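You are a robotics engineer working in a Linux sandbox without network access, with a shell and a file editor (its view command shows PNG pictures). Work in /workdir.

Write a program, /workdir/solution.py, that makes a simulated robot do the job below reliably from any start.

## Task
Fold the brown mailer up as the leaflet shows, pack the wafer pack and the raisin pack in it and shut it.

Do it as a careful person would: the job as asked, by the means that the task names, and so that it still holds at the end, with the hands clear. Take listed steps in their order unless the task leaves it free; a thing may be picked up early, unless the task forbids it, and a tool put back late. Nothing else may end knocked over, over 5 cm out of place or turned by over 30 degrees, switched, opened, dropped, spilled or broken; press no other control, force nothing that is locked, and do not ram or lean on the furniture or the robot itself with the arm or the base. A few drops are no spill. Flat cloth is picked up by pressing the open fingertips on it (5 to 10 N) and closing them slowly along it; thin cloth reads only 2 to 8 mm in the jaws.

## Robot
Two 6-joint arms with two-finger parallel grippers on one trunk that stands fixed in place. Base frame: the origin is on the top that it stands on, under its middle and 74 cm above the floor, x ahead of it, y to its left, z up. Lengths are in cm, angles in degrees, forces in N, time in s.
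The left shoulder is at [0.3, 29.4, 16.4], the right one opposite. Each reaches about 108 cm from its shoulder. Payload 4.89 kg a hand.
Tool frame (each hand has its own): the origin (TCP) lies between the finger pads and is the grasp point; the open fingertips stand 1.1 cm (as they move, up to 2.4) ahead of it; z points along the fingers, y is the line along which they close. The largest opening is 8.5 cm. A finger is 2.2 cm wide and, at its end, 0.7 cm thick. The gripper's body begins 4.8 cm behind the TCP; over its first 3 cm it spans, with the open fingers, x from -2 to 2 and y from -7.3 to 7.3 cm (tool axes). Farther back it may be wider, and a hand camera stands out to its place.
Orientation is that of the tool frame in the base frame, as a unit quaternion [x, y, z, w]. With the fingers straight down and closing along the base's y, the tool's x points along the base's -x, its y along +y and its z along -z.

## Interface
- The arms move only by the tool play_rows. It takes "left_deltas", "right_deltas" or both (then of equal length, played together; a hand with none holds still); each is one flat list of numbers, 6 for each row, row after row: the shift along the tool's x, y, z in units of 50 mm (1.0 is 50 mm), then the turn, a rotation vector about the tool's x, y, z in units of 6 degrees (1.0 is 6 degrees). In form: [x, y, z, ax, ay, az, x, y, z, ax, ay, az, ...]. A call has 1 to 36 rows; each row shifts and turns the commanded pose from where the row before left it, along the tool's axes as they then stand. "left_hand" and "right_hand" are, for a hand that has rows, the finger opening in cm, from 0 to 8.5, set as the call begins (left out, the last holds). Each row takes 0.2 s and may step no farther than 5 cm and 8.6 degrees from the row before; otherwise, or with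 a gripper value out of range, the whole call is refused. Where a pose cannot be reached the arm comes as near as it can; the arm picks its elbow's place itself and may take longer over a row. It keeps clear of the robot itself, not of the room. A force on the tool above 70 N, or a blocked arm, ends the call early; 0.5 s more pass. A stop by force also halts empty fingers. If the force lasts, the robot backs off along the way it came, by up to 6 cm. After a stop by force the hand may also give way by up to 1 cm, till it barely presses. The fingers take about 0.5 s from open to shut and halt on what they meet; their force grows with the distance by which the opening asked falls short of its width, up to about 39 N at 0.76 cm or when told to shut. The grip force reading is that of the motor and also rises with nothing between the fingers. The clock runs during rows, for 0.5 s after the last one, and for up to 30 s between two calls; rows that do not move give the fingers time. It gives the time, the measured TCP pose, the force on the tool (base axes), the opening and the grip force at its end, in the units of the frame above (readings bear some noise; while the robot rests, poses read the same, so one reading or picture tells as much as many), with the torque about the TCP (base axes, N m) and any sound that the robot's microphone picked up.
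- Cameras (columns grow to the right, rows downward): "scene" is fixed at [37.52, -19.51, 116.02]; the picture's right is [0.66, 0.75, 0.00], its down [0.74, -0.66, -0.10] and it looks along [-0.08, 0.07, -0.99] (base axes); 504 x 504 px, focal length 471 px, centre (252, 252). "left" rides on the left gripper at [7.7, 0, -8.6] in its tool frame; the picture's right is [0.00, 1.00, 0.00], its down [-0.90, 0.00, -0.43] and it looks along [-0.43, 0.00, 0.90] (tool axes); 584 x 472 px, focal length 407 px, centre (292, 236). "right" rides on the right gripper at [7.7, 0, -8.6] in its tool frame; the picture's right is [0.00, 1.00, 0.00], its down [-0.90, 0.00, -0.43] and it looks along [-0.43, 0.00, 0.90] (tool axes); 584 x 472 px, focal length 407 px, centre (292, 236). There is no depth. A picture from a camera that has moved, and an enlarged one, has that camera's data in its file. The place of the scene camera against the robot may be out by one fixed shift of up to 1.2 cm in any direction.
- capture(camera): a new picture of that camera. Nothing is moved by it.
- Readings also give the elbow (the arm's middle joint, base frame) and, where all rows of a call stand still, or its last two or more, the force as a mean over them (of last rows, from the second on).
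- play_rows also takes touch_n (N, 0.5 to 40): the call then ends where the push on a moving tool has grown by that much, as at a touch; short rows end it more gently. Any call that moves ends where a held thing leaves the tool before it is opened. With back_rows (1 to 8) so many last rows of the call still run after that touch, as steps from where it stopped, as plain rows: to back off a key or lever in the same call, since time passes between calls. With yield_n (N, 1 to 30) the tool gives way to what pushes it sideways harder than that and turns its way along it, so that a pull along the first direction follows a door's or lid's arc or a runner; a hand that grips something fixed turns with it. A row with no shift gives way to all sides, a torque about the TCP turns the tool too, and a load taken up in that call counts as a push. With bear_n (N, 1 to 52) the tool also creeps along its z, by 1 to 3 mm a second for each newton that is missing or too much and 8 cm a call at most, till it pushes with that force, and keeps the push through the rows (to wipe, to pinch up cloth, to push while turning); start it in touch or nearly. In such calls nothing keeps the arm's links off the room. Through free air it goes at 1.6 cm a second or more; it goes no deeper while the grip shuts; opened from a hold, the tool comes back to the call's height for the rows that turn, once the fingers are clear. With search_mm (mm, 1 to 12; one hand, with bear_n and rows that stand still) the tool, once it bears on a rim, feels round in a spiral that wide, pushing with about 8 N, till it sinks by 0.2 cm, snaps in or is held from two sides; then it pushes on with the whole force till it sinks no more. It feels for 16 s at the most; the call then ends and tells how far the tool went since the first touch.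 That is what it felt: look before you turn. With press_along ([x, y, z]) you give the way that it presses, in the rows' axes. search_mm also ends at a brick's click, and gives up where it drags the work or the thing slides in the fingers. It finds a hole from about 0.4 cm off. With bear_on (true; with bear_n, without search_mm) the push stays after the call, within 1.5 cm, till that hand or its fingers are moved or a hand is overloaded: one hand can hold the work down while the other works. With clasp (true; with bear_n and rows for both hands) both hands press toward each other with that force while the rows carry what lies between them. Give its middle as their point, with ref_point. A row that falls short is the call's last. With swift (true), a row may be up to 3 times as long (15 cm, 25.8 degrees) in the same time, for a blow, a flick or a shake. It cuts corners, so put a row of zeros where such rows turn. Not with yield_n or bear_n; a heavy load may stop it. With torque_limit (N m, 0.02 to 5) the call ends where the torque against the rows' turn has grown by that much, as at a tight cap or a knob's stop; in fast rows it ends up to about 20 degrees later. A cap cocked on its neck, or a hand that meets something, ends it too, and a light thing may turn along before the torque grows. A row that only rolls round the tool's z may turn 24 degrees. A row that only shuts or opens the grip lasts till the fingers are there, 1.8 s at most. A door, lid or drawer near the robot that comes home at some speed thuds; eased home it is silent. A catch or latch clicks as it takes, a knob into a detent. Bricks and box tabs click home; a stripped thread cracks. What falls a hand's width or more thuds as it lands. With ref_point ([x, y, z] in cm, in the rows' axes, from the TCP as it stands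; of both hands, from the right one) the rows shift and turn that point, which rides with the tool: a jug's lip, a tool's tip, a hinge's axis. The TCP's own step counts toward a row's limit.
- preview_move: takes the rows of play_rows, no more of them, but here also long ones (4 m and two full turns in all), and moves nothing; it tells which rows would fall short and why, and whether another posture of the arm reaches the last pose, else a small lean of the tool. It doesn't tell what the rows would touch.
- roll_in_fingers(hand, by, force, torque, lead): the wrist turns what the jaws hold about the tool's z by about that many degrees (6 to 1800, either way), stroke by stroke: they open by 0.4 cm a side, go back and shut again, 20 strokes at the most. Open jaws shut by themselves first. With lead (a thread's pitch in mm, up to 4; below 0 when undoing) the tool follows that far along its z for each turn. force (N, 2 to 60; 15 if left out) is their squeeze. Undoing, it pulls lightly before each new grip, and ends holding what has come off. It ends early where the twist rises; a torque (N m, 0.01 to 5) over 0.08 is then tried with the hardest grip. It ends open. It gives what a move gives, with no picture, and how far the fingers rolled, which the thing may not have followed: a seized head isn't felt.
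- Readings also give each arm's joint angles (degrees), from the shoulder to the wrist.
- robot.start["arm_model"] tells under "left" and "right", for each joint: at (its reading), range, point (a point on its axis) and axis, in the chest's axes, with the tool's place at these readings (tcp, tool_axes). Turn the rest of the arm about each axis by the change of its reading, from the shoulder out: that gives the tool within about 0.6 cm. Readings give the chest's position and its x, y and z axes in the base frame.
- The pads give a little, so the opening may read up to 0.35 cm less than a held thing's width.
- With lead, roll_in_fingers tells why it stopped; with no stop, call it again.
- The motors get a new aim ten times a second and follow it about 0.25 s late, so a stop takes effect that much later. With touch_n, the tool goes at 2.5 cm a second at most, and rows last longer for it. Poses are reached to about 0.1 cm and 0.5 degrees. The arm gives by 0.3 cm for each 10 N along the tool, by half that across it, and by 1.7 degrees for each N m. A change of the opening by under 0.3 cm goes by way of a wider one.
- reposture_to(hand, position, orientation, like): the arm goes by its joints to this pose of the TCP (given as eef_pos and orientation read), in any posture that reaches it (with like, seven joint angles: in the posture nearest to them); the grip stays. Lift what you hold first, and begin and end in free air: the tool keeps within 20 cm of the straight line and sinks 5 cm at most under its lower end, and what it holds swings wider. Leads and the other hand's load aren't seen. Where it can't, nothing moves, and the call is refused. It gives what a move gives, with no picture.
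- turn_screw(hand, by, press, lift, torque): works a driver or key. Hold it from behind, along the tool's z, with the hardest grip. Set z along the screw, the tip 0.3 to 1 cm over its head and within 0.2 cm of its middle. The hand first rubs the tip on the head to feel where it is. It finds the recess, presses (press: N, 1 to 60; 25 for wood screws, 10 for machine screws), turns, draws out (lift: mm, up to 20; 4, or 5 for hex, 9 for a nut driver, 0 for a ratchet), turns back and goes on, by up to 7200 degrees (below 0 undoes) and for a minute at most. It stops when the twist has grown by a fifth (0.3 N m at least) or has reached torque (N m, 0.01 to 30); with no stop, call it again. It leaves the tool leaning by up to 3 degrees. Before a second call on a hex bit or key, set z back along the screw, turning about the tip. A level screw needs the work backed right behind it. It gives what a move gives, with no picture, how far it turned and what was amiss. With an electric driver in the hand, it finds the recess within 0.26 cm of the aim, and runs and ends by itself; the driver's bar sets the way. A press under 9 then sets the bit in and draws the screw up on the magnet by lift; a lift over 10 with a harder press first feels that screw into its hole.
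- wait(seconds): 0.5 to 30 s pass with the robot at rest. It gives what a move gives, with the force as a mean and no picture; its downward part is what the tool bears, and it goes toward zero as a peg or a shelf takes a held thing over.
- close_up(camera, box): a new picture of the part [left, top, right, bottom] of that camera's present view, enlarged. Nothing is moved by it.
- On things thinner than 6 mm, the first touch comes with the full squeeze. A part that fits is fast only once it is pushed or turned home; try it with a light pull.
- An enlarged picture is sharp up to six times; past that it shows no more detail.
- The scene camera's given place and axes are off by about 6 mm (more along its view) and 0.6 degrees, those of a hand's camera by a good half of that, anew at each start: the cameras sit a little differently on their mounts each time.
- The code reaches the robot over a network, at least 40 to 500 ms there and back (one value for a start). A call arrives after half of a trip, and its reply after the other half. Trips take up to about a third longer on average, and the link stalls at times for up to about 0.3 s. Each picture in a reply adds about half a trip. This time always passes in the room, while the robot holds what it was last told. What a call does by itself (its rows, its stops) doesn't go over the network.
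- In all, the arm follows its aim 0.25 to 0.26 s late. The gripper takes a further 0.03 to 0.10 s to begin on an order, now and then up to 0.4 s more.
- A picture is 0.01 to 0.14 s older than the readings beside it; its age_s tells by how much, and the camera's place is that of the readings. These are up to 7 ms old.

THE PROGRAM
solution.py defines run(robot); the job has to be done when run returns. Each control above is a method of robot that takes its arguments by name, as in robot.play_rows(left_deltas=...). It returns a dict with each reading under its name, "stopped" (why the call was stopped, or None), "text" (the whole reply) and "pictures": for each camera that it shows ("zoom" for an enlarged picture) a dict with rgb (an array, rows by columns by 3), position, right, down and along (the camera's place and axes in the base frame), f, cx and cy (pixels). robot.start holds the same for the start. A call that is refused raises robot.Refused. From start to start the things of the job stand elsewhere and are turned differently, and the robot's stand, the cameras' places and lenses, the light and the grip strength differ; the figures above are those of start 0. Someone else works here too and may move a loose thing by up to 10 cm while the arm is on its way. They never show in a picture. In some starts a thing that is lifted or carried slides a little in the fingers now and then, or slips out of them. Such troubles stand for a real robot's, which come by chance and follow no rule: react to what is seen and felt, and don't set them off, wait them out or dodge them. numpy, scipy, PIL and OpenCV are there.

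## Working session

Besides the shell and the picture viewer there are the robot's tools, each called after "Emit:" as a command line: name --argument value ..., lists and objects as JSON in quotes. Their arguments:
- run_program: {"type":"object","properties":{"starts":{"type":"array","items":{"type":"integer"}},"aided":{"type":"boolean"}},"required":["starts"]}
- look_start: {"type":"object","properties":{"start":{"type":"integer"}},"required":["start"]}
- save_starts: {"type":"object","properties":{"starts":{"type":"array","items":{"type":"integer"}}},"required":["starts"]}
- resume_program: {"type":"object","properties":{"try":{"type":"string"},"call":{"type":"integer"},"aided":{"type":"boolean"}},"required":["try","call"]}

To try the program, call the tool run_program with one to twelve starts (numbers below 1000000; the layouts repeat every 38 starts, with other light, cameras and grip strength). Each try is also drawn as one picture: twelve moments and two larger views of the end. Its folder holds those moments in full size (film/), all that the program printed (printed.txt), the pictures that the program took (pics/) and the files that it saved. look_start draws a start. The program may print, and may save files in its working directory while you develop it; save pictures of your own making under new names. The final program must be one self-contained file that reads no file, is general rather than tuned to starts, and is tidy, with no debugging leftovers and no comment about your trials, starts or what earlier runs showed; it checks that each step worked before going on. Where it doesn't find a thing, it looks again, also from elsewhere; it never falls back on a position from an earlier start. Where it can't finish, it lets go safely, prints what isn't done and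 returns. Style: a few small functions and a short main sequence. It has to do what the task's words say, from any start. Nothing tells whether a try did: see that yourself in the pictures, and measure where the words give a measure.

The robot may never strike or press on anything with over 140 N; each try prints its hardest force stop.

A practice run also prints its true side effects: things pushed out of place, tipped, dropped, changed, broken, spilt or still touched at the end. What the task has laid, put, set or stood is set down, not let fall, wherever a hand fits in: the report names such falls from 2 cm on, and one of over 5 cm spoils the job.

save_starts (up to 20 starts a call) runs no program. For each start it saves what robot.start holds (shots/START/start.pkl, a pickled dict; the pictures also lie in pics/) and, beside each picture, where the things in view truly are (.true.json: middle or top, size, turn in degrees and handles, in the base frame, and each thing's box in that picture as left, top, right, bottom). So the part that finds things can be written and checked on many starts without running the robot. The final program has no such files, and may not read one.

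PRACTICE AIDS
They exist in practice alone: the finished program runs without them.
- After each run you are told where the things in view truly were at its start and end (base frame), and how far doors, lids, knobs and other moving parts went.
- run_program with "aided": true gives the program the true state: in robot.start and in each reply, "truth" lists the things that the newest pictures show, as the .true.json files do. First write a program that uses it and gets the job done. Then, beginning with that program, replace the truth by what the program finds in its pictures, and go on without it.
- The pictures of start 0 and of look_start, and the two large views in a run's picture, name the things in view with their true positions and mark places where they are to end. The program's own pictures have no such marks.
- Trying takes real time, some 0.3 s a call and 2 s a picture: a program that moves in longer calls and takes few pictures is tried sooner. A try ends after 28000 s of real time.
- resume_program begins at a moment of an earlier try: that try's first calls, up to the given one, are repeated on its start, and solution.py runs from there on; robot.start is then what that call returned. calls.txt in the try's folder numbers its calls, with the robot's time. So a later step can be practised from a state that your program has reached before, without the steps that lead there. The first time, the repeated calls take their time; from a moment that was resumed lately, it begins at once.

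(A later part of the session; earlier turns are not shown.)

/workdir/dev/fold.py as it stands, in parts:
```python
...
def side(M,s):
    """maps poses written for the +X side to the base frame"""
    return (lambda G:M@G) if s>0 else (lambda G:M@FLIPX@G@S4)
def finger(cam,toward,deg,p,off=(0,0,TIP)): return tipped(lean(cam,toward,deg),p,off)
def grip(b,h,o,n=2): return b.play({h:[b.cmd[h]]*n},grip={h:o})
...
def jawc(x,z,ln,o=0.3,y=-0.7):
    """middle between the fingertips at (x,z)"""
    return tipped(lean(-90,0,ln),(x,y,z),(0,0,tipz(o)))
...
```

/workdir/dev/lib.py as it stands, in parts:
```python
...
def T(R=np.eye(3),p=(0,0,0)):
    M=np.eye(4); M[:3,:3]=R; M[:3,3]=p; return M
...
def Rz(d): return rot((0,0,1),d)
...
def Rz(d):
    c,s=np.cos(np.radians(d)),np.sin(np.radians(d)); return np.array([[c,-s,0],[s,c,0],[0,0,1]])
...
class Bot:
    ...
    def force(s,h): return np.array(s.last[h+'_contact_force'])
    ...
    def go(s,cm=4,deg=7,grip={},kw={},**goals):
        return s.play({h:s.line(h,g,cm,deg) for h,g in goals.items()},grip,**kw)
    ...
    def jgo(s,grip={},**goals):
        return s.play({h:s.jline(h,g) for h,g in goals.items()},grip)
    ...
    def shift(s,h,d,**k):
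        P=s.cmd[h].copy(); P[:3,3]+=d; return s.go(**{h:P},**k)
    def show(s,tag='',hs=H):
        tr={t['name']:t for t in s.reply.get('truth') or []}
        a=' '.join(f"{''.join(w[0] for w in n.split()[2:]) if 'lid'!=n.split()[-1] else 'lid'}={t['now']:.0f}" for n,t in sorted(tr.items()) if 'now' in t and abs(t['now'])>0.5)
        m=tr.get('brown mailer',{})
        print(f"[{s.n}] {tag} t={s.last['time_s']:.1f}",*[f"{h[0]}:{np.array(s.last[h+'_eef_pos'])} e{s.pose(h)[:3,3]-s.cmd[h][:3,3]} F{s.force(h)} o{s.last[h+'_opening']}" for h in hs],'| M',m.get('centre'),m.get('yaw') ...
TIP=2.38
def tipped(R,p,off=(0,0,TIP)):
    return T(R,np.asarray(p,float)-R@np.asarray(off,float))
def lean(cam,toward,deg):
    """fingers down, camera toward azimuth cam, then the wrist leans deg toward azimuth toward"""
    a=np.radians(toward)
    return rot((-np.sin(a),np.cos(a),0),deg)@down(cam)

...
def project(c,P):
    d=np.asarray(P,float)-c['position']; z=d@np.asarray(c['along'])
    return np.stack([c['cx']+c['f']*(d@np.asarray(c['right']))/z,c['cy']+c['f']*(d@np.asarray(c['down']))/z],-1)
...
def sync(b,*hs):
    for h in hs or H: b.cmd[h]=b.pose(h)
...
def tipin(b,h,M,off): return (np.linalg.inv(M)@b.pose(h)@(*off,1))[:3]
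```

Emit:
resume_program --try "runs/044_start1" --call 94 --aided true

```text
start 1: the program ran to its end; ended at 164 s after 7 calls; force stops 0; side effects: mailer front is still touched; mailer right inner is still touched; picture: runs/045_start1/film.png
truly, at the start (base frame, cm): brown mailer middle [21.0, 3.2, 0.2], turned 86.0 degrees; wafer pack middle [19.1, -32.2, 0.9], turned 162.0 degrees; brown mailer inside top [20.6, 3.2, 0.3], turned 86.0 degrees; raisin pack middle [12.1, 28.7, 0.9], turned 75.0 degrees; brown mailer left front ear middle [28.7, -9.0, 0.2], turned to -0.0 degrees (shut 90.0, open 0.0)
truly, at the end (base frame, cm): brown mailer middle [26.4, -6.8, 0.2], turned 90.0 degrees; wafer pack middle [19.1, -32.2, 0.9], turned 162.0 degrees; brown mailer inside top [26.0, -6.8, 0.3], turned 90.0 degrees; raisin pack middle [12.1, 28.7, 0.9], turned 75.0 degrees; brown mailer right outer wall middle [26.5, 2.5, 3.3], turned to 90.4 degrees (shut 90.0, open 0.0); brown mailer right inner wall middle [26.5, 1.7, 3.8], turned to 123.0 degrees (shut 90.0, open 0.0); brown mailer right front ear middle [29.6, 2.2, 3.2], turned to 90.0 degrees (shut 90.0, open 0.0); brown mailer right wall top middle [26.5, 2.2, 6.7], turned to 50.8 degrees (shut 90.0, open 0.0); brown mailer left front ear middle [32.3, -18.3, 3.2], turned to -7.3 degrees (shut 90.0, open 0.0); brown mailer front wall middle [32.1, -6.8, 3.3], turned to 89.7 degrees (shut 90.0, open 0.0); brown mailer right back ear middle [17.8, 4.8, 0.2], turned to 0.1 degrees (shut 90.0, open 0.0); brown mailer left outer wall middle [26.3, -19.3, 0.2], turned to 0.3 degrees (shut 90.0, open 0.0); brown mailer left wall top middle [26.3, -22.7, 0.2], turned to -0.0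 degrees (shut 90.0, open 0.0); brown mailer back wall middle [17.6, -6.7, 0.2], turned to -0.0 degrees (shut 90.0, open 0.0); brown mailer left inner wall middle [26.3, -26.2, 0.2], turned to -0.0 degrees (shut 90.0, open 0.0); brown mailer right lid wing middle [9.0, 3.9, 0.2], turned to 0.2 degrees (shut 90.0, open 0.0)
truly, parts that move: brown mailer left front ear turns from 90 (shut) to 0 (open) degrees: -0 at the start, -7.3 to -0 on the way, -7.3 at the end; brown mailer left outer wall turns from 90 (shut) to 0 (open) degrees: 0.3 at the start, 0.1 to 0.3 on the way, 0.3 at the end; brown mailer left wall top turns from 90 (shut) to 0 (open) degrees: -0 at the start, -0 to -0 on the way, -0 at the end; brown mailer right inner wall turns from 90 (shut) to 0 (open) degrees: 31.8 at the start, 31.8 to 139.5 on the way, 123 at the end; brown mailer left back ear turns from 90 (shut) to 0 (open) degrees: 0.2 at the start, 0.2 to 0.3 on the way, 0.3 at the end; brown mailer front wall turns from 90 (shut) to 0 (open) degrees: 71.2 at the start, 71.2 to 89.8 on the way, 89.7 at the end; brown mailer back wall turns from 90 (shut) to 0 (open) degrees: 0 at the start, -0.1 to 0 on the way, -0 at the end; brown mailer left inner wall turns from 90 (shut) to 0 (open) degrees: -0 at the start, -0 to -0 on the way, -0 at the end
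[0] start t=155.7 l:[26.22  2.17  6.12] e[0. 0. 0.] F[-0.5 -2.4  0.6] o2.02 r:[ 32.05 -13.29   5.28] e[0. 0. 0.] F[-0.2  0.8  0.9] o0.29 | M [26.4, -6.7, 0.2] 90.0 0 fw=90 lfe=-7 rfe=90 riw=125 row=90 rwt=40
[1] o 2 2.8 t=157.1 l:[26.27  2.46  5.17] e[-0.08  0.11 -0.03] F[ 0.1 -2.5  2.5] o2.02 | M [26.4, -6.7, 0.2] 90.0 0 fw=90 lfe=-7 rfe=90 riw=127 row=90 rwt=45
[2] o 2 1.8 t=158.5 l:[26.32  2.47  4.13] e[-0.03  0.12 -0.07] F[ 0.1 -3.4  2.3] o2.02 | M [26.4, -6.7, 0.2] 90.0 0 fw=90 lfe=-7 rfe=90 riw=126 row=91 rwt=47
[3] o 2 1.0 t=159.7 l:[26.25  2.46  3.31] e[-0.1   0.11 -0.09] F[-0.4 -3.1  1.3] o2.02 | M [26.4, -6.7, 0.2] 90.0 0 fw=90 lfe=-7 rfe=90 riw=126 row=90 rwt=49
[4] o 0 1.0 t=160.7 l:[26.26  2.37  3.21] e[-0.09  0.02 -0.2 ] F[ 1.1 -5.6  1. ] o0.94 | M [26.4, -6.7, 0.2] 90.0 0 fw=90 lfe=-7 rfe=90 riw=124 row=90 rwt=55
[5] o 0 0.7 t=161.7 l:[26.26  2.38  3.2 ] e[-0.09  0.03  0.09] F[-0.3 -8.4  5.4] o0.94 | M [26.4, -6.6, 0.2] 90.0 0 fw=90 lfe=-7 rfe=90 riw=123 row=90 rwt=56
[6] open t=164.3 l:[26.25  2.24  3.2 ] e[-0.1  -0.11  0.09] F[-0.5 -0.9 -0.3] o2.01 | M [26.4, -6.8, 0.2] 90.0 0 fw=90 lfe=-7 rfe=90 riw=123 row=90 rwt=51
```

```bash
cd /workdir; cat > solution.py <<'EOF'
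import sys; sys.path.insert(0,'/workdir/dev')
from fold import *
def run(robot):
    b=Bot(robot); M=T(Rz(90),(26.35,-6.75,0)); W=side(M,1); h='left'; b.show('start')
    for oo,z in ((2,2.8),(0,2.8),(0.8,2.8),(0.8,2.4),(0.8,2.0),(0.8,1.6),(0.8,1.2),(0.8,0.8)):
        b.go(left=W(jawc(9.0,z,0,max(oo,1),0)),cm=0.2,grip={h:oo}); b.show(f"o {oo} {z} {b.last['left_finger_force']}",[h])
        if b.force(h)[2]>55: break
    robot.capture(camera='left')
    grip(b,h,2,2); b.show('open',[h])
EOF
```

```text
(no output)
```

Emit:
resume_program --try "runs/044_start1" --call 94 --aided true

```text
start 1: the program ran to its end; ended at 168 s after 10 calls; force stops 0; side effects: mailer front is still touched; mailer right inner is still touched; picture: runs/046_start1/film.png
truly, at the start (base frame, cm): brown mailer middle [21.0, 3.2, 0.2], turned 86.0 degrees; wafer pack middle [19.1, -32.2, 0.9], turned 162.0 degrees; brown mailer inside top [20.6, 3.2, 0.3], turned 86.0 degrees; raisin pack middle [12.1, 28.7, 0.9], turned 75.0 degrees; brown mailer left front ear middle [28.7, -9.0, 0.2], turned to -0.0 degrees (shut 90.0, open 0.0)
truly, at the end (base frame, cm): brown mailer middle [26.4, -6.7, 0.2], turned 90.0 degrees; wafer pack middle [19.1, -32.2, 0.9], turned 162.0 degrees; brown mailer inside top [26.0, -6.7, 0.3], turned 90.0 degrees; raisin pack middle [12.1, 28.7, 0.9], turned 75.0 degrees; brown mailer right outer wall middle [26.5, 2.6, 3.3], turned to 90.1 degrees (shut 90.0, open 0.0); brown mailer right inner wall middle [26.5, 1.7, 3.8], turned to 119.4 degrees (shut 90.0, open 0.0); brown mailer right wall top middle [26.5, 2.3, 6.7], turned to 53.9 degrees (shut 90.0, open 0.0); brown mailer right front ear middle [29.6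, 2.3, 3.2], turned to 89.7 degrees (shut 90.0, open 0.0); brown mailer left front ear middle [32.3, -18.2, 3.2], turned to -7.3 degrees (shut 90.0, open 0.0); brown mailer front wall middle [32.1, -6.8, 3.3], turned to 89.7 degrees (shut 90.0, open 0.0); brown mailer right back ear middle [17.8, 4.8, 0.2], turned to 0.1 degrees (shut 90.0, open 0.0); brown mailer left outer wall middle [26.3, -19.2, 0.2], turned to 0.3 degrees (shut 90.0, open 0.0); brown mailer left wall top middle [26.3, -22.7, 0.2], turned to -0.0 degrees (shut 90.0, open 0.0); brown mailer back wall middle [17.6, -6.7, 0.2], turned to -0.0 degrees (shut 90.0, open 0.0); brown mailer left inner wall middle [26.3, -26.1, 0.2], turned to -0.0 degrees (shut 90.0, open 0.0); brown mailer right lid wing middle [9.0, 3.9, 0.2], turned to 0.2 degrees (shut 90.0, open 0.0)
truly, parts that move: brown mailer left front ear turns from 90 (shut) to 0 (open) degrees: -0 at the start, -7.3 to -0 on the way, -7.3 at the end; brown mailer right wall top turns from 90 (shut) to 0 (open) degrees: 40 at the start, 40 to 60.1 on the way, 53.9 at the end; brown mailer right inner wall turns from 90 (shut) to 0 (open) degrees: 125.2 at the start, 119.4 to 127.1 on the way, 119.4 at the end; brown mailer right outer wall turns from 90 (shut) to 0 (open) degrees: 90.1 at the start, 90.1 to 90.6 on the way, 90.1 at the end; brown mailer right front ear turns from 90 (shut) to 0 (open) degrees: 89.6 at the start, 89.6 to 90.2 on the way, 89.7 at the end; brown mailer front wall turns from 90 (shut) to 0 (open) degrees: 89.7 at the start, 89.7 to 89.8 on the way, 89.7 at the end; brown mailer left outer wall turns from 90 (shut) to 0 (open) degrees: 0.3 at the start, 0.3 to 0.3 on the way, 0.3 at the end; brown mailer right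 back ear turns from 90 (shut) to 0 (open) degrees: 0.1 at the start, 0.1 to 0.1 on the way, 0.1 at the end
[0] start t=155.7 l:[26.22  2.17  6.12] e[0. 0. 0.] F[-0.5 -2.4  0.6] o2.02 r:[ 32.05 -13.29   5.28] e[0. 0. 0.] F[-0.2  0.8  0.9] o0.29 | M [26.4, -6.7, 0.2] 90.0 0 fw=90 lfe=-7 rfe=90 riw=125 row=90 rwt=40
[1] o 2 2.8 1.6 t=157.3 l:[26.29  2.41  5.26] e[-0.06  0.16  0.06] F[-0.4 -2.3  2.5] o2.02 | M [26.4, -6.7, 0.2] 90.0 0 fw=90 lfe=-7 rfe=90 riw=127 row=90 rwt=44
[2] o 0 2.8 41.6 t=158.3 l:[26.36  2.41  5.12] e[ 0.01  0.16 -0.09] F[ 0.8 -5.4  0.1] o0.93 | M [26.4, -6.6, 0.2] 89.0 0 fw=90 lfe=-7 rfe=90 riw=125 row=91 rwt=54
[3] o 0.8 2.8 14.8 t=160.4 l:[26.34  2.24  5.03] e[-0.01 -0.01 -0.18] F[-0.3 -1.9 -0.4] o0.94 | M [26.4, -6.7, 0.2] 89.0 0 fw=90 lfe=-7 rfe=90 riw=125 row=90 rwt=53
   ! stopped in row 3 (left hand): the held thing left the tool; the commanded pose is now the measured one
[4] o 0.8 2.4 8.4 t=161.9 l:[26.34  2.32  4.78] e[0. 0. 0.] F[ 0.5 -3.3 -0.7] o1.01 | M [26.4, -6.7, 0.2] 90.0 0 fw=90 lfe=-7 rfe=90 riw=124 row=90 rwt=54
[5] o 0.8 2.0 6.4 t=162.9 l:[26.33  2.32  4.68] e[-0.02  0.07  0.27] F[-0.9 -3.4  6.4] o0.9 | M [26.4, -6.7, 0.2] 90.0 0 fw=90 lfe=-7 rfe=90 riw=121 row=90 rwt=58
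[6] o 0.8 1.6 6.8 t=164.0 l:[26.37  2.31  4.54] e[0.02 0.06 0.53] F[-0.7  1.4 10. ] o0.9 | M [26.4, -6.7, 0.2] 90.0 0 fw=90 lfe=-7 rfe=90 riw=120 row=90 rwt=59
[7] o 0.8 1.2 7.2 t=165.1 l:[26.39  2.28  4.16] e[0.04 0.03 0.55] F[-0.5  0.6 10.4] o0.9 | M [26.4, -6.7, 0.2] 90.0 0 fw=90 lfe=-7 rfe=90 riw=120 row=90 rwt=60
[8] o 0.8 0.8 7.9 t=166.1 l:[26.4   2.29  3.66] e[0.05 0.04 0.45] F[ 0.9  0.7 12.1] o0.9 | M [26.4, -6.7, 0.2] 90.0 0 fw=90 lfe=-7 rfe=90 riw=120 row=90 rwt=60
[9] open t=167.9 l:[26.38  2.27  3.63] e[0.03 0.02 0.42] F[-0.3 -0.9 -0.5] o2.0 | M [26.4, -6.7, 0.2] 90.0 0 fw=90 lfe=-7 rfe=90 riw=119 row=90 rwt=54
```

```bash
cd /workdir; cat > solution.py <<'EOF'
import sys; sys.path.insert(0,'/workdir/dev')
from fold import *
def run(robot):
    b=Bot(robot); M=T(Rz(90),(26.35,-6.75,0)); W=side(M,1); h='left'; b.show('start')
    b.go(left=W(jawc(9.0,2.8,0,1,0)),cm=0.3); grip(b,h,0.45,3); b.show(f"{b.last['left_finger_force']}",[h])
    for z in (2.2,1.6,1.0,0.4):
        b.go(left=W(jawc(9.0,z,0,1,0)),cm=0.2); b.show(f"{z} {b.last['left_finger_force']}",[h])
        if b.force(h)[2]>50: break
    sync(b,h); grip(b,h,2,2); b.show('open',[h])
    G=lambda y,z,l:W(tipped(lean(-90,-90,l),(9.0,y,z)))
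    b.go(left=G(2.5,3.2,30),cm=0.5,deg=4); grip(b,h,1.1,3); b.show('leaned',[h])
    for z in (2.6,2.2,1.8,1.4,1.0,0.6):
        b.go(left=G(2.5,z,30),cm=0.2); b.show(f"{z} {b.last['left_finger_force']}",[h])
        if b.force(h)[2]>45: break
    robot.capture(camera='left')
    grip(b,h,2.5,2); b.show('open',[h])
EOF
```

```text
(no output)
```

Emit:
resume_program --try "runs/044_start1" --call 94 --aided true

```text
start 1: the program ran to its end; ended at 179 s after 17 calls; force stops 0; side effects: mailer front is still touched; mailer right roll is still touched; mailer right inner is still touched; picture: runs/047_start1/film.png
truly, at the start (base frame, cm): brown mailer middle [21.0, 3.2, 0.2], turned 86.0 degrees; wafer pack middle [19.1, -32.2, 0.9], turned 162.0 degrees; brown mailer inside top [20.6, 3.2, 0.3], turned 86.0 degrees; raisin pack middle [12.1, 28.7, 0.9], turned 75.0 degrees; brown mailer left front ear middle [28.7, -9.0, 0.2], turned to -0.0 degrees (shut 90.0, open 0.0)
truly, at the end (base frame, cm): brown mailer middle [26.4, -6.7, 0.2], turned 90.0 degrees; wafer pack middle [19.1, -32.2, 0.9], turned 162.0 degrees; brown mailer inside top [26.0, -6.7, 0.3], turned 90.0 degrees; raisin pack middle [12.1, 28.7, 0.9], turned 75.0 degrees; brown mailer right outer wall middle [26.5, 2.6, 3.3], turned to 90.1 degrees (shut 90.0, open 0.0); brown mailer right inner wall middle [26.5, 1.6, 3.7], turned to 111.1 degrees (shut 90.0, open 0.0); brown mailer right wall top middle [26.5, 2.3, 6.6], turned to 61.3 degrees (shut 90.0, open 0.0); brown mailer right front ear middle [29.6, 2.2, 3.2], turned to 89.6 degrees (shut 90.0, open 0.0); brown mailer left front ear middle [32.3, -18.3, 3.2], turned to -7.3 degrees (shut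 90.0, open 0.0); brown mailer front wall middle [32.1, -6.8, 3.3], turned to 89.7 degrees (shut 90.0, open 0.0); brown mailer right back ear middle [17.8, 4.8, 0.2], turned to 0.1 degrees (shut 90.0, open 0.0); brown mailer left outer wall middle [26.3, -19.2, 0.2], turned to 0.5 degrees (shut 90.0, open 0.0); brown mailer back wall middle [17.6, -6.7, 0.2], turned to -0.0 degrees (shut 90.0, open 0.0); brown mailer left wall top middle [26.3, -22.7, 0.2], turned to -0.0 degrees (shut 90.0, open 0.0); brown mailer left inner wall middle [26.3, -26.2, 0.2], turned to -0.0 degrees (shut 90.0, open 0.0); brown mailer right lid wing middle [9.0, 3.9, 0.2], turned to 0.2 degrees (shut 90.0, open 0.0)
truly, parts that move: brown mailer left front ear turns from 90 (shut) to 0 (open) degrees: -0 at the start, -7.3 to -0 on the way, -7.3 at the end; brown mailer right wall top turns from 90 (shut) to 0 (open) degrees: 40 at the start, 40 to 74.5 on the way, 61.3 at the end; brown mailer right inner wall turns from 90 (shut) to 0 (open) degrees: 125.2 at the start, 104.7 to 127 on the way, 111.1 at the end; brown mailer right outer wall turns from 90 (shut) to 0 (open) degrees: 90.1 at the start, 89.8 to 90.5 on the way, 90.1 at the end; brown mailer right front ear turns from 90 (shut) to 0 (open) degrees: 89.6 at the start, 89.5 to 90.2 on the way, 89.6 at the end; brown mailer front wall turns from 90 (shut) to 0 (open) degrees: 89.7 at the start, 89.6 to 89.8 on the way, 89.7 at the end; brown mailer left outer wall turns from 90 (shut) to 0 (open) degrees: 0.3 at the start, 0.3 to 0.5 on the way, 0.5 at the end; brown mailer right back ear turns from 90 (shut) to 0 (open) degrees: 0.1 at the start, 0.1 to 0.1 on the way, 0.1 at the end
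t t=155.7 l:[26.22  2.17  6.12] e[0. 0. 0.] F[-0.5 -2.4  0.6] o2.02 r:[ 32.05 -13.29   5.28] e[0. 0. 0.] F[-0.2  0.8  0.9] o0.29 | M [26.4, -6.7, 0.2] 90.0 0 fw=90 lfe=-7 rfe=90 riw=125 row=90 rwt=40
[2] 21.1 t=158.5 l:[26.27  2.37  5.04] e[-0.08  0.12 -0.17] F[ 0.6 -4.6  0.1] o0.92 | M [26.4, -6.7, 0.2] 90.0 0 fw=90 lfe=-7 rfe=90 riw=124 row=90 rwt=56
[3] 2.2 20.6 t=159.7 l:[26.28  2.36  5.02] e[-0.07  0.11  0.41] F[-0.5 -2.1 15. ] o0.92 | M [26.4, -6.7, 0.2] 90.0 0 fw=90 lfe=-7 rfe=90 riw=122 row=90 rwt=58
[4] 1.6 20.6 t=161.1 l:[26.28  2.36  5.  ] e[-0.07  0.11  0.99] F[-3.6  0.4 28.6] o0.92 | M [26.4, -6.7, 0.2] 90.0 0 fw=90 lfe=-7 rfe=90 riw=120 row=90 rwt=59
[5] 1.0 22.3 t=162.5 l:[26.33  2.33  4.49] e[-0.02  0.08  1.08] F[-4.4  1.4 34. ] o0.92 | M [26.4, -6.7, 0.2] 90.0 0 fw=90 lfe=-7 rfe=90 riw=119 row=90 rwt=61
[6] 0.4 22.4 t=163.9 l:[26.41  2.31  3.97] e[0.06 0.06 1.16] F[-3.3  5.2 33.6] o0.92 | M [26.4, -6.7, 0.2] 90.0 0 fw=90 lfe=-7 rfe=90 riw=118 row=90 rwt=62
[7] open t=166.0 l:[26.39  2.26  3.95] e[-0.02 -0.05 -0.02] F[ 0.1 -1.6  0.9] o2.04 | M [26.4, -6.8, 0.2] 90.0 0 fw=90 lfe=-7 rfe=90 riw=118 row=90 rwt=55
[9] leaned t=169.8 l:[24.93  2.26  3.89] e[-0.11  0.01 -1.37] F[ 1.2 -2.1 -0.3] o0.95 | M [26.4, -6.8, 0.2] 90.0 0 fw=90 lfe=-7 rfe=90 riw=122 row=90 rwt=58
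   ! stopped in row 4 (left hand): the held thing left the tool; the commanded pose is now the measured one
[10] 2.6 1.2 t=171.3 l:[24.95  2.14  3.56] e[0. 0. 0.] F[ 1.  -0.2 -1.3] o1.11 | M [26.4, -6.7, 0.2] 90.0 0 fw=90 lfe=-7 rfe=90 riw=122 row=90 rwt=56
[11] 2.2 0.7 t=172.7 l:[24.99  2.32  4.31] e[-0.05  0.07  0.05] F[-0.5 -1.5 -1.6] o1.11 | M [26.4, -6.6, 0.3] 89.0 1 fw=90 lfe=-7 rfe=90 riw=123 row=90 rwt=55
[12] 1.8 0.4 t=173.9 l:[25.04  2.31  4.03] e[-0.    0.06  0.17] F[-0.2 -1.1  0.8] o1.11 | M [26.4, -6.7, 0.2] 89.0 0 fw=90 lfe=-7 rfe=90 riw=122 row=90 rwt=56
[13] 1.4 1.3 t=174.9 l:[25.    2.27  3.59] e[-0.04  0.02  0.13] F[-0.2 -1.1  1.7] o1.11 | M [26.4, -6.7, 0.2] 90.0 0 fw=90 lfe=-7 rfe=90 riw=122 row=90 rwt=56
[14] 1.0 0.5 t=176.0 l:[25.07  2.33  3.26] e[0.03 0.08 0.2 ] F[-1.7 -1.3  7.1] o1.04 | M [26.4, -6.7, 0.2] 90.0 0 fw=90 lfe=-7 rfe=90 riw=121 row=90 rwt=58
[15] 0.6 0.3 t=177.0 l:[25.12  2.31  3.08] e[0.08 0.06 0.42] F[-0.7 -1.6 11.6] o1.04 | M [26.4, -6.7, 0.2] 90.0 0 fw=90 lfe=-7 rfe=90 riw=105 row=90 rwt=74
[16] open t=179.2 l:[25.11  2.29  3.22] e[0.07 0.04 0.56] F[-0.6  0.2  1.4] o2.51 | M [26.4, -6.7, 0.2] 90.0 0 fw=90 lfe=-7 rfe=90 riw=111 row=90 rwt=61
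```

```bash
cd /workdir; cat > solution.py <<'EOF'
import sys; sys.path.insert(0,'/workdir/dev')
from fold import *
def run(robot):
    b=Bot(robot); M=T(Rz(90),(26.35,-6.75,0)); W=side(M,1); h='left'; b.show('start')
    G=lambda y,z,l:W(tipped(lean(-90,-90,l),(9.0,y,z)))
    b.go(left=G(3.0,3.2,36),cm=0.8,deg=5); grip(b,h,0,3); grip(b,h,1.1,3); b.show('leaned',[h])
    for z in (2.4,2.0,1.6,1.3,1.0,0.7,0.4):
        b.go(left=G(3.0,z,36),cm=0.2); b.show(f"{z} {b.last['left_finger_force']} {tipin(b,h,M,(0,0,TIP))}",[h])
        if b.force(h)[2]>35: break
    robot.capture(camera='left')
    grip(b,h,0,2); b.show('pinch',[h])
    grip(b,h,2.5,2); b.show('open',[h])
    b.go(left=G(3.0,3.5,36),cm=0.5); b.show('up',[h])
EOF
```

```text
(no output)
```

Emit:
resume_program --try "runs/044_start1" --call 94 --aided true

```text
start 1: the program ran to its end; ended at 176 s after 14 calls; force stops 0; side effects: mailer front is still touched; mailer right inner is still touched; picture: runs/048_start1/film.png
truly, at the start (base frame, cm): brown mailer middle [21.0, 3.2, 0.2], turned 86.0 degrees; wafer pack middle [19.1, -32.2, 0.9], turned 162.0 degrees; brown mailer inside top [20.6, 3.2, 0.3], turned 86.0 degrees; raisin pack middle [12.1, 28.7, 0.9], turned 75.0 degrees; brown mailer left front ear middle [28.7, -9.0, 0.2], turned to -0.0 degrees (shut 90.0, open 0.0)
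truly, at the end (base frame, cm): brown mailer middle [26.3, -6.7, 0.2], turned 90.0 degrees; wafer pack middle [19.1, -32.2, 0.9], turned 162.0 degrees; brown mailer inside top [25.9, -6.7, 0.3], turned 90.0 degrees; raisin pack middle [12.1, 28.7, 0.9], turned 75.0 degrees; brown mailer right wall top middle [26.3, 2.5, 6.7], turned to 52.8 degrees (shut 90.0, open 0.0); brown mailer right inner wall middle [26.3, 1.3, 3.9], turned to 111.5 degrees (shut 90.0, open 0.0); brown mailer right outer wall middle [26.3, 2.7, 3.3], turned to 89.2 degrees (shut 90.0, open 0.0); brown mailer right front ear middle [29.5, 2.3, 3.2], turned to 89.5 degrees (shut 90.0, open 0.0); brown mailer left front ear middle [32.3, -18.2, 3.2], turned to -7.3 degrees (shut 90.0, open 0.0); brown mailer front wall middle [32.0, -6.7, 3.3], turned to 89.5 degrees (shut 90.0, open 0.0); brown mailer right back ear middle [17.7, 4.8, 0.2], turned to 0.2 degrees (shut 90.0, open 0.0); brown mailer left outer wall middle [26.3, -19.2, 0.2], turned to 0.3 degrees (shut 90.0, open 0.0); brown mailer left wall top middle [26.3, -22.7, 0.2], turned to -0.0 degrees (shut 90.0, open 0.0); brown mailer back wall middle [17.5, -6.7, 0.2], turned to 0.0 degrees (shut 90.0, open 0.0); brown mailer left inner wall middle [26.3, -26.1, 0.2], turned to -0.0 degrees (shut 90.0, open 0.0); brown mailer right lid wing middle [8.9, 3.9, 0.2], turned to 0.2 degrees (shut 90.0, open 0.0)
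truly, parts that move: brown mailer left front ear turns from 90 (shut) to 0 (open) degrees: -0 at the start, -7.3 to -0 on the way, -7.3 at the end; brown mailer right wall top turns from 90 (shut) to 0 (open) degrees: 40 at the start, 40 to 69.8 on the way, 52.8 at the end; brown mailer right inner wall turns from 90 (shut) to 0 (open) degrees: 125.2 at the start, 106.5 to 127.1 on the way, 111.5 at the end; brown mailer right outer wall turns from 90 (shut) to 0 (open) degrees: 90.1 at the start, 89.2 to 90.6 on the way, 89.2 at the end; brown mailer right front ear turns from 90 (shut) to 0 (open) degrees: 89.6 at the start, 89.5 to 90.3 on the way, 89.5 at the end; brown mailer front wall turns from 90 (shut) to 0 (open) degrees: 89.7 at the start, 89.5 to 89.8 on the way, 89.5 at the end; brown mailer left outer wall turns from 90 (shut) to 0 (open) degrees: 0.3 at the start, 0.3 to 0.3 on the way, 0.3 at the end; brown mailer right back ear turns from 90 (shut) to 0 (open) degrees: 0.1 at the start, 0.1 to 0.2 on the way, 0.2 at the end
[0] start t=155.7 l:[26.22  2.17  6.12] e[0. 0. 0.] F[-0.5 -2.4  0.6] o2.02 r:[ 32.05 -13.29   5.28] e[0. 0. 0.] F[-0.2  0.8  0.9] o0.29 | M [26.4, -6.7, 0.2] 90.0 0 fw=90 lfe=-7 rfe=90 riw=125 row=90 rwt=40
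[3] leaned t=161.9 l:[24.91  2.14  5.  ] e[ 0.16 -0.11 -0.13] F[ 1.2 -2.7  0.2] o1.21 | M [26.3, -6.7, 0.2] 90.0 0 fw=90 lfe=-7 rfe=90 riw=125 row=90 rwt=50
   ! stopped in row 3 (left hand): the held thing left the tool; the commanded pose is now the measured one
[4] 2.4 2.2 [8.96 2.98 2.96] t=163.0 l:[24.77  2.24  4.88] e[0. 0. 0.] F[ 0.6 -1.7  0.2] o1.15 | M [26.3, -6.7, 0.2] 90.0 0 fw=90 lfe=-7 rfe=90 riw=123 row=90 rwt=53
[5] 2.0 2.5 [8.99 2.97 2.05] t=164.6 l:[24.79  2.24  3.97] e[ 0.04 -0.01  0.04] F[ 0.4 -0.8  4.1] o1.14 | M [26.3, -6.7, 0.2] 90.0 0 fw=90 lfe=-7 rfe=90 riw=123 row=90 rwt=54
[6] 1.6 1.8 [8.95 2.92 1.79] t=165.8 l:[24.84  2.2   3.71] e[ 0.09 -0.05  0.18] F[-2.2  1.5  7.3] o1.14 | M [26.3, -6.7, 0.2] 90.0 0 fw=90 lfe=-7 rfe=90 riw=122 row=90 rwt=55
[7] 1.3 1.6 [8.97 2.88 1.68] t=166.8 l:[24.86  2.21  3.61] e[ 0.11 -0.04  0.38] F[-1.  -0.9 13.5] o1.14 | M [26.3, -6.7, 0.2] 90.0 0 fw=90 lfe=-7 rfe=90 riw=121 row=90 rwt=57
[8] 1.0 2.1 [8.99 2.85 1.52] t=167.8 l:[24.87  2.22  3.47] e[ 0.12 -0.03  0.54] F[-2.1 -0.2 18.8] o1.14 | M [26.3, -6.7, 0.2] 90.0 0 fw=90 lfe=-7 rfe=90 riw=108 row=90 rwt=70
[9] 0.7 1.6 [9.   2.8  1.45] t=168.8 l:[24.9   2.23  3.41] e[ 0.15 -0.02  0.78] F[-6.3  0.8 27.1] o1.14 | M [26.3, -6.7, 0.2] 90.0 0 fw=90 lfe=-7 rfe=90 riw=108 row=90 rwt=70
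[10] 0.4 1.8 [8.98 2.74 1.4 ] t=169.8 l:[24.94  2.22  3.37] e[ 0.19 -0.03  1.04] F[-5.4  1.9 34. ] o1.14 | M [26.4, -6.7, 0.2] 90.0 0 fw=90 lfe=-7 rfe=90 riw=108 row=90 rwt=70
[11] pinch t=171.1 l:[24.95  2.28  3.36] e[0.2  0.03 1.03] F[-4.2  6.4 36.5] o0.9 | M [26.4, -6.7, 0.2] 90.0 0 fw=90 lfe=-7 rfe=90 riw=110 row=90
[12] open t=173.8 l:[24.95  2.24  3.45] e[ 0.2  -0.01  1.12] F[-0.6  0.9  3.4] o2.54 | M [26.3, -6.7, 0.2] 90.0 0 fw=90 lfe=-7 rfe=90 riw=106 row=90
[13] up t=175.8 l:[24.79  2.16  5.42] e[ 0.04 -0.09 -0.01] F[-0.1 -1.4 -0.4] o2.54 | M [26.3, -6.7, 0.2] 90.0 0 fw=90 lfe=-7 rfe=90 riw=111 row=89
```

```bash
cd /workdir; python3 -c "
from PIL import Image
import glob
fs=[glob.glob(f'runs/{r}_start1/pics/*left.png')[0] for r in ('045','047','048')]
ims=[Image.open(f) for f in fs]
W=Image.new('RGB',(584*3,472))
for i,m in enumerate(ims): W.paste(m,(584*i,0))
W.save('/tmp/w/a.png')"
```

```text
(no output)
```

View /tmp/w/a.png

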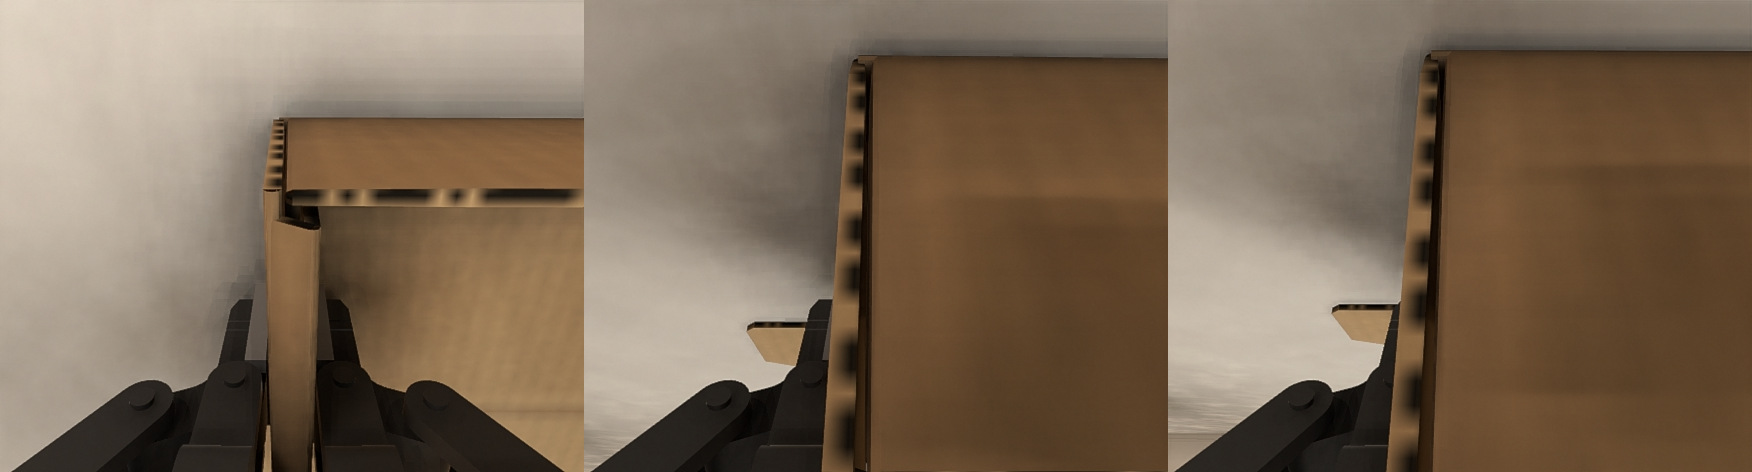

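```bash
cd /workdir; tail -8 runs/048_start1/calls.txt; cat > solution.py <<'EOF'
import sys; sys.path.insert(0,'/workdir/dev')
from fold import *
def look(b,M,p,r=2.5,cam='right'):
    c=b.r.capture(camera=cam)['pictures'][cam]; u,v=project(c,(M@(*p,1))[:3]); s=c['f']*r/np.linalg.norm((M@(*p,1))[:3]-c['position'])
    b.r.close_up(camera=cam,box=[int(u-s),int(v-s),int(u+s),int(v+s)])
def run(robot):
    b=Bot(robot); M=T(Rz(90),(26.35,-6.75,0)); W=side(M,1); h='left'; b.show('start')
    grip(b,'right',5); b.shift('right',(0,0,7)); b.jgo(right=M@finger(180,180,20,(-4,-1.5,7)),grip={'right':8.5}); b.show('looking')
    look(b,M,(8.6,-3,0.5),3)
    grip(b,h,0,2); b.show('pinch',[h]); look(b,M,(8.6,-3,0.5),3)
    b.shift(h,(0,0,-0.3),cm=0.1); grip(b,h,1.05,2); b.shift(h,(0,0,-0.3),cm=0.1); b.show('loose',[h]); look(b,M,(8.6,-3,0.5),3)
EOF
```

```text
101 166.8 s play_rows
102 167.8 s play_rows
103 168.8 s play_rows
104 169.8 s play_rows
105 169.8 s capture
106 171.1 s play_rows
107 173.8 s play_rows
108 175.8 s play_rows
```

Emit:
resume_program --try "runs/048_start1" --call 104 --aided true

```text
start 1: the program ran to its end; ended at 181 s after 13 calls; force stops 0; side effects: mailer right side is still touched; mailer right roll is still touched; picture: runs/049_start1/film.png
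truly, at the start (base frame, cm): brown mailer middle [21.0, 3.2, 0.2], turned 86.0 degrees; wafer pack middle [19.1, -32.2, 0.9], turned 162.0 degrees; brown mailer inside top [20.6, 3.2, 0.3], turned 86.0 degrees; raisin pack middle [12.1, 28.7, 0.9], turned 75.0 degrees; brown mailer left front ear middle [28.7, -9.0, 0.2], turned to -0.0 degrees (shut 90.0, open 0.0)
truly, at the end (base frame, cm): brown mailer middle [26.5, -6.8, 0.2], turned 90.0 degrees; wafer pack middle [19.1, -32.2, 0.9], turned 162.0 degrees; brown mailer inside top [26.1, -6.8, 0.3], turned 90.0 degrees; raisin pack middle [12.1, 28.7, 0.9], turned 75.0 degrees; brown mailer right inner wall middle [26.4, 1.8, 3.3], turned to 86.4 degrees (shut 90.0, open 0.0); brown mailer right outer wall middle [26.4, 2.5, 3.3], turned to 90.4 degrees (shut 90.0, open 0.0); brown mailer right wall top middle [26.4, 2.1, 6.4], turned to 94.0 degrees (shut 90.0, open 0.0); brown mailer right front ear middle [29.7, 2.2, 3.3], turned to 90.0 degrees (shut 90.0, open 0.0); brown mailer right back ear middle [17.7, 4.6, 0.2], turned to 1.3 degrees (shut 90.0, open 0.0); brown mailer front wall middle [32.3, -6.8, 3.3], turned to 87.5 degrees (shut 90.0, open 0.0); brown mailer left front ear middle [32.7, -18.2, 3.2], turned to -7.3 degrees (shut 90.0, open 0.0); brown mailer back wall middle [17.7, -6.9, 0.2], turned to 0.3 degrees (shut 90.0, open 0.0); brown mailer left outer wall middle [26.6, -19.3, 0.2], turned to -0.0 degrees (shut 90.0, open 0.0); brown mailer left wall top middle [26.6, -22.8, 0.2], turned to 0.0 degrees (shut 90.0, open 0.0); brown mailer left back ear middle [17.9, -18.4, 0.2], turned to 0.3 degrees (shut 90.0, open 0.0); brown mailer right lid wing middle [8.9, 3.6, 0.3], turned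 to 0.8 degrees (shut 90.0, open 0.0)
truly, parts that move: brown mailer left front ear turns from 90 (shut) to 0 (open) degrees: -0 at the start, -7.3 to -0 on the way, -7.3 at the end; brown mailer right wall top turns from 90 (shut) to 0 (open) degrees: 40 at the start, 40 to 94 on the way, 94 at the end; brown mailer right inner wall turns from 90 (shut) to 0 (open) degrees: 125.2 at the start, 86.4 to 127.1 on the way, 86.4 at the end; brown mailer right outer wall turns from 90 (shut) to 0 (open) degrees: 90.1 at the start, 89.8 to 90.6 on the way, 90.4 at the end; brown mailer right front ear turns from 90 (shut) to 0 (open) degrees: 89.6 at the start, 89.5 to 90.3 on the way, 90 at the end; brown mailer front wall turns from 90 (shut) to 0 (open) degrees: 89.7 at the start, 87.4 to 89.7 on the way, 87.5 at the end; brown mailer left outer wall turns from 90 (shut) to 0 (open) degrees: 0.3 at the start, -0.4 to 0.3 on the way, -0 at the end; brown mailer right back ear turns from 90 (shut) to 0 (open) degrees: 0.1 at the start, 0.1 to 1.3 on the way, 1.3 at the end
[0] start t=169.8 l:[24.97  2.2   3.35] e[0. 0. 0.] F[-7.   1.4 34.4] o1.12 r:[ 32.01 -13.2    5.29] e[0. 0. 0.] F[1.3 0.6 0.6] o0.25 | M [26.4, -6.7, 0.2] 90.0 0 fw=90 lfe=-7 rfe=90 riw=108 row=90 rwt=70
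[3] looking t=173.5 l:[25.01  2.19  3.34] e[ 0.04 -0.01 -0.01] F[-4.7  1.  31.6] o1.12 r:[ 27.75 -11.71   9.37] e[-0.1  -0.15  0.13] F[ 0.   0.  -0.4] o8.52 | M [26.4, -6.7, 0.2] 90.0 0 fw=90 lfe=-7 rfe=90 riw=108 row=90 rwt=70
[4] pinch t=174.9 l:[25.04  2.15  3.32] e[ 0.07 -0.05 -0.03] F[-13.6   5.7  46.9] o0.96 | M [26.6, -6.8, 0.2] 91.0 0 fw=87 lfe=-7 rbe=1 rfe=90 riw=108 rlw=1 row=90 rwt=72
   ! heard: click, click
[7] loose t=180.2 l:[25.07  2.1   3.05] e[ 0.1 -0.1  0.3] F[-7.7  2.2 44.7] o1.09 | M [26.5, -6.8, 0.2] 90.0 0 fw=88 lfe=-7 rbe=1 rfe=90 riw=86 rlw=1 row=90 rwt=94
```

```bash
cd /workdir; ls runs/049_start1/pics; python3 -c "
from PIL import Image
import glob
fs=sorted(glob.glob('runs/049_start1/pics/*zoom*.png'))
ims=[Image.open(f).resize((500,500)) for f in fs]
W=Image.new('RGB',(500*len(ims),500))
for i,m in enumerate(ims): W.paste(m,(500*i,0))
W.save('/tmp/w/a.png')"
```

```text
141_right.json
141_right.png
142_zoom.json
142_zoom.png
144_right.json
144_right.png
145_zoom.json
145_zoom.png
150_right.json
150_right.png
151_zoom.json
151_zoom.png
```

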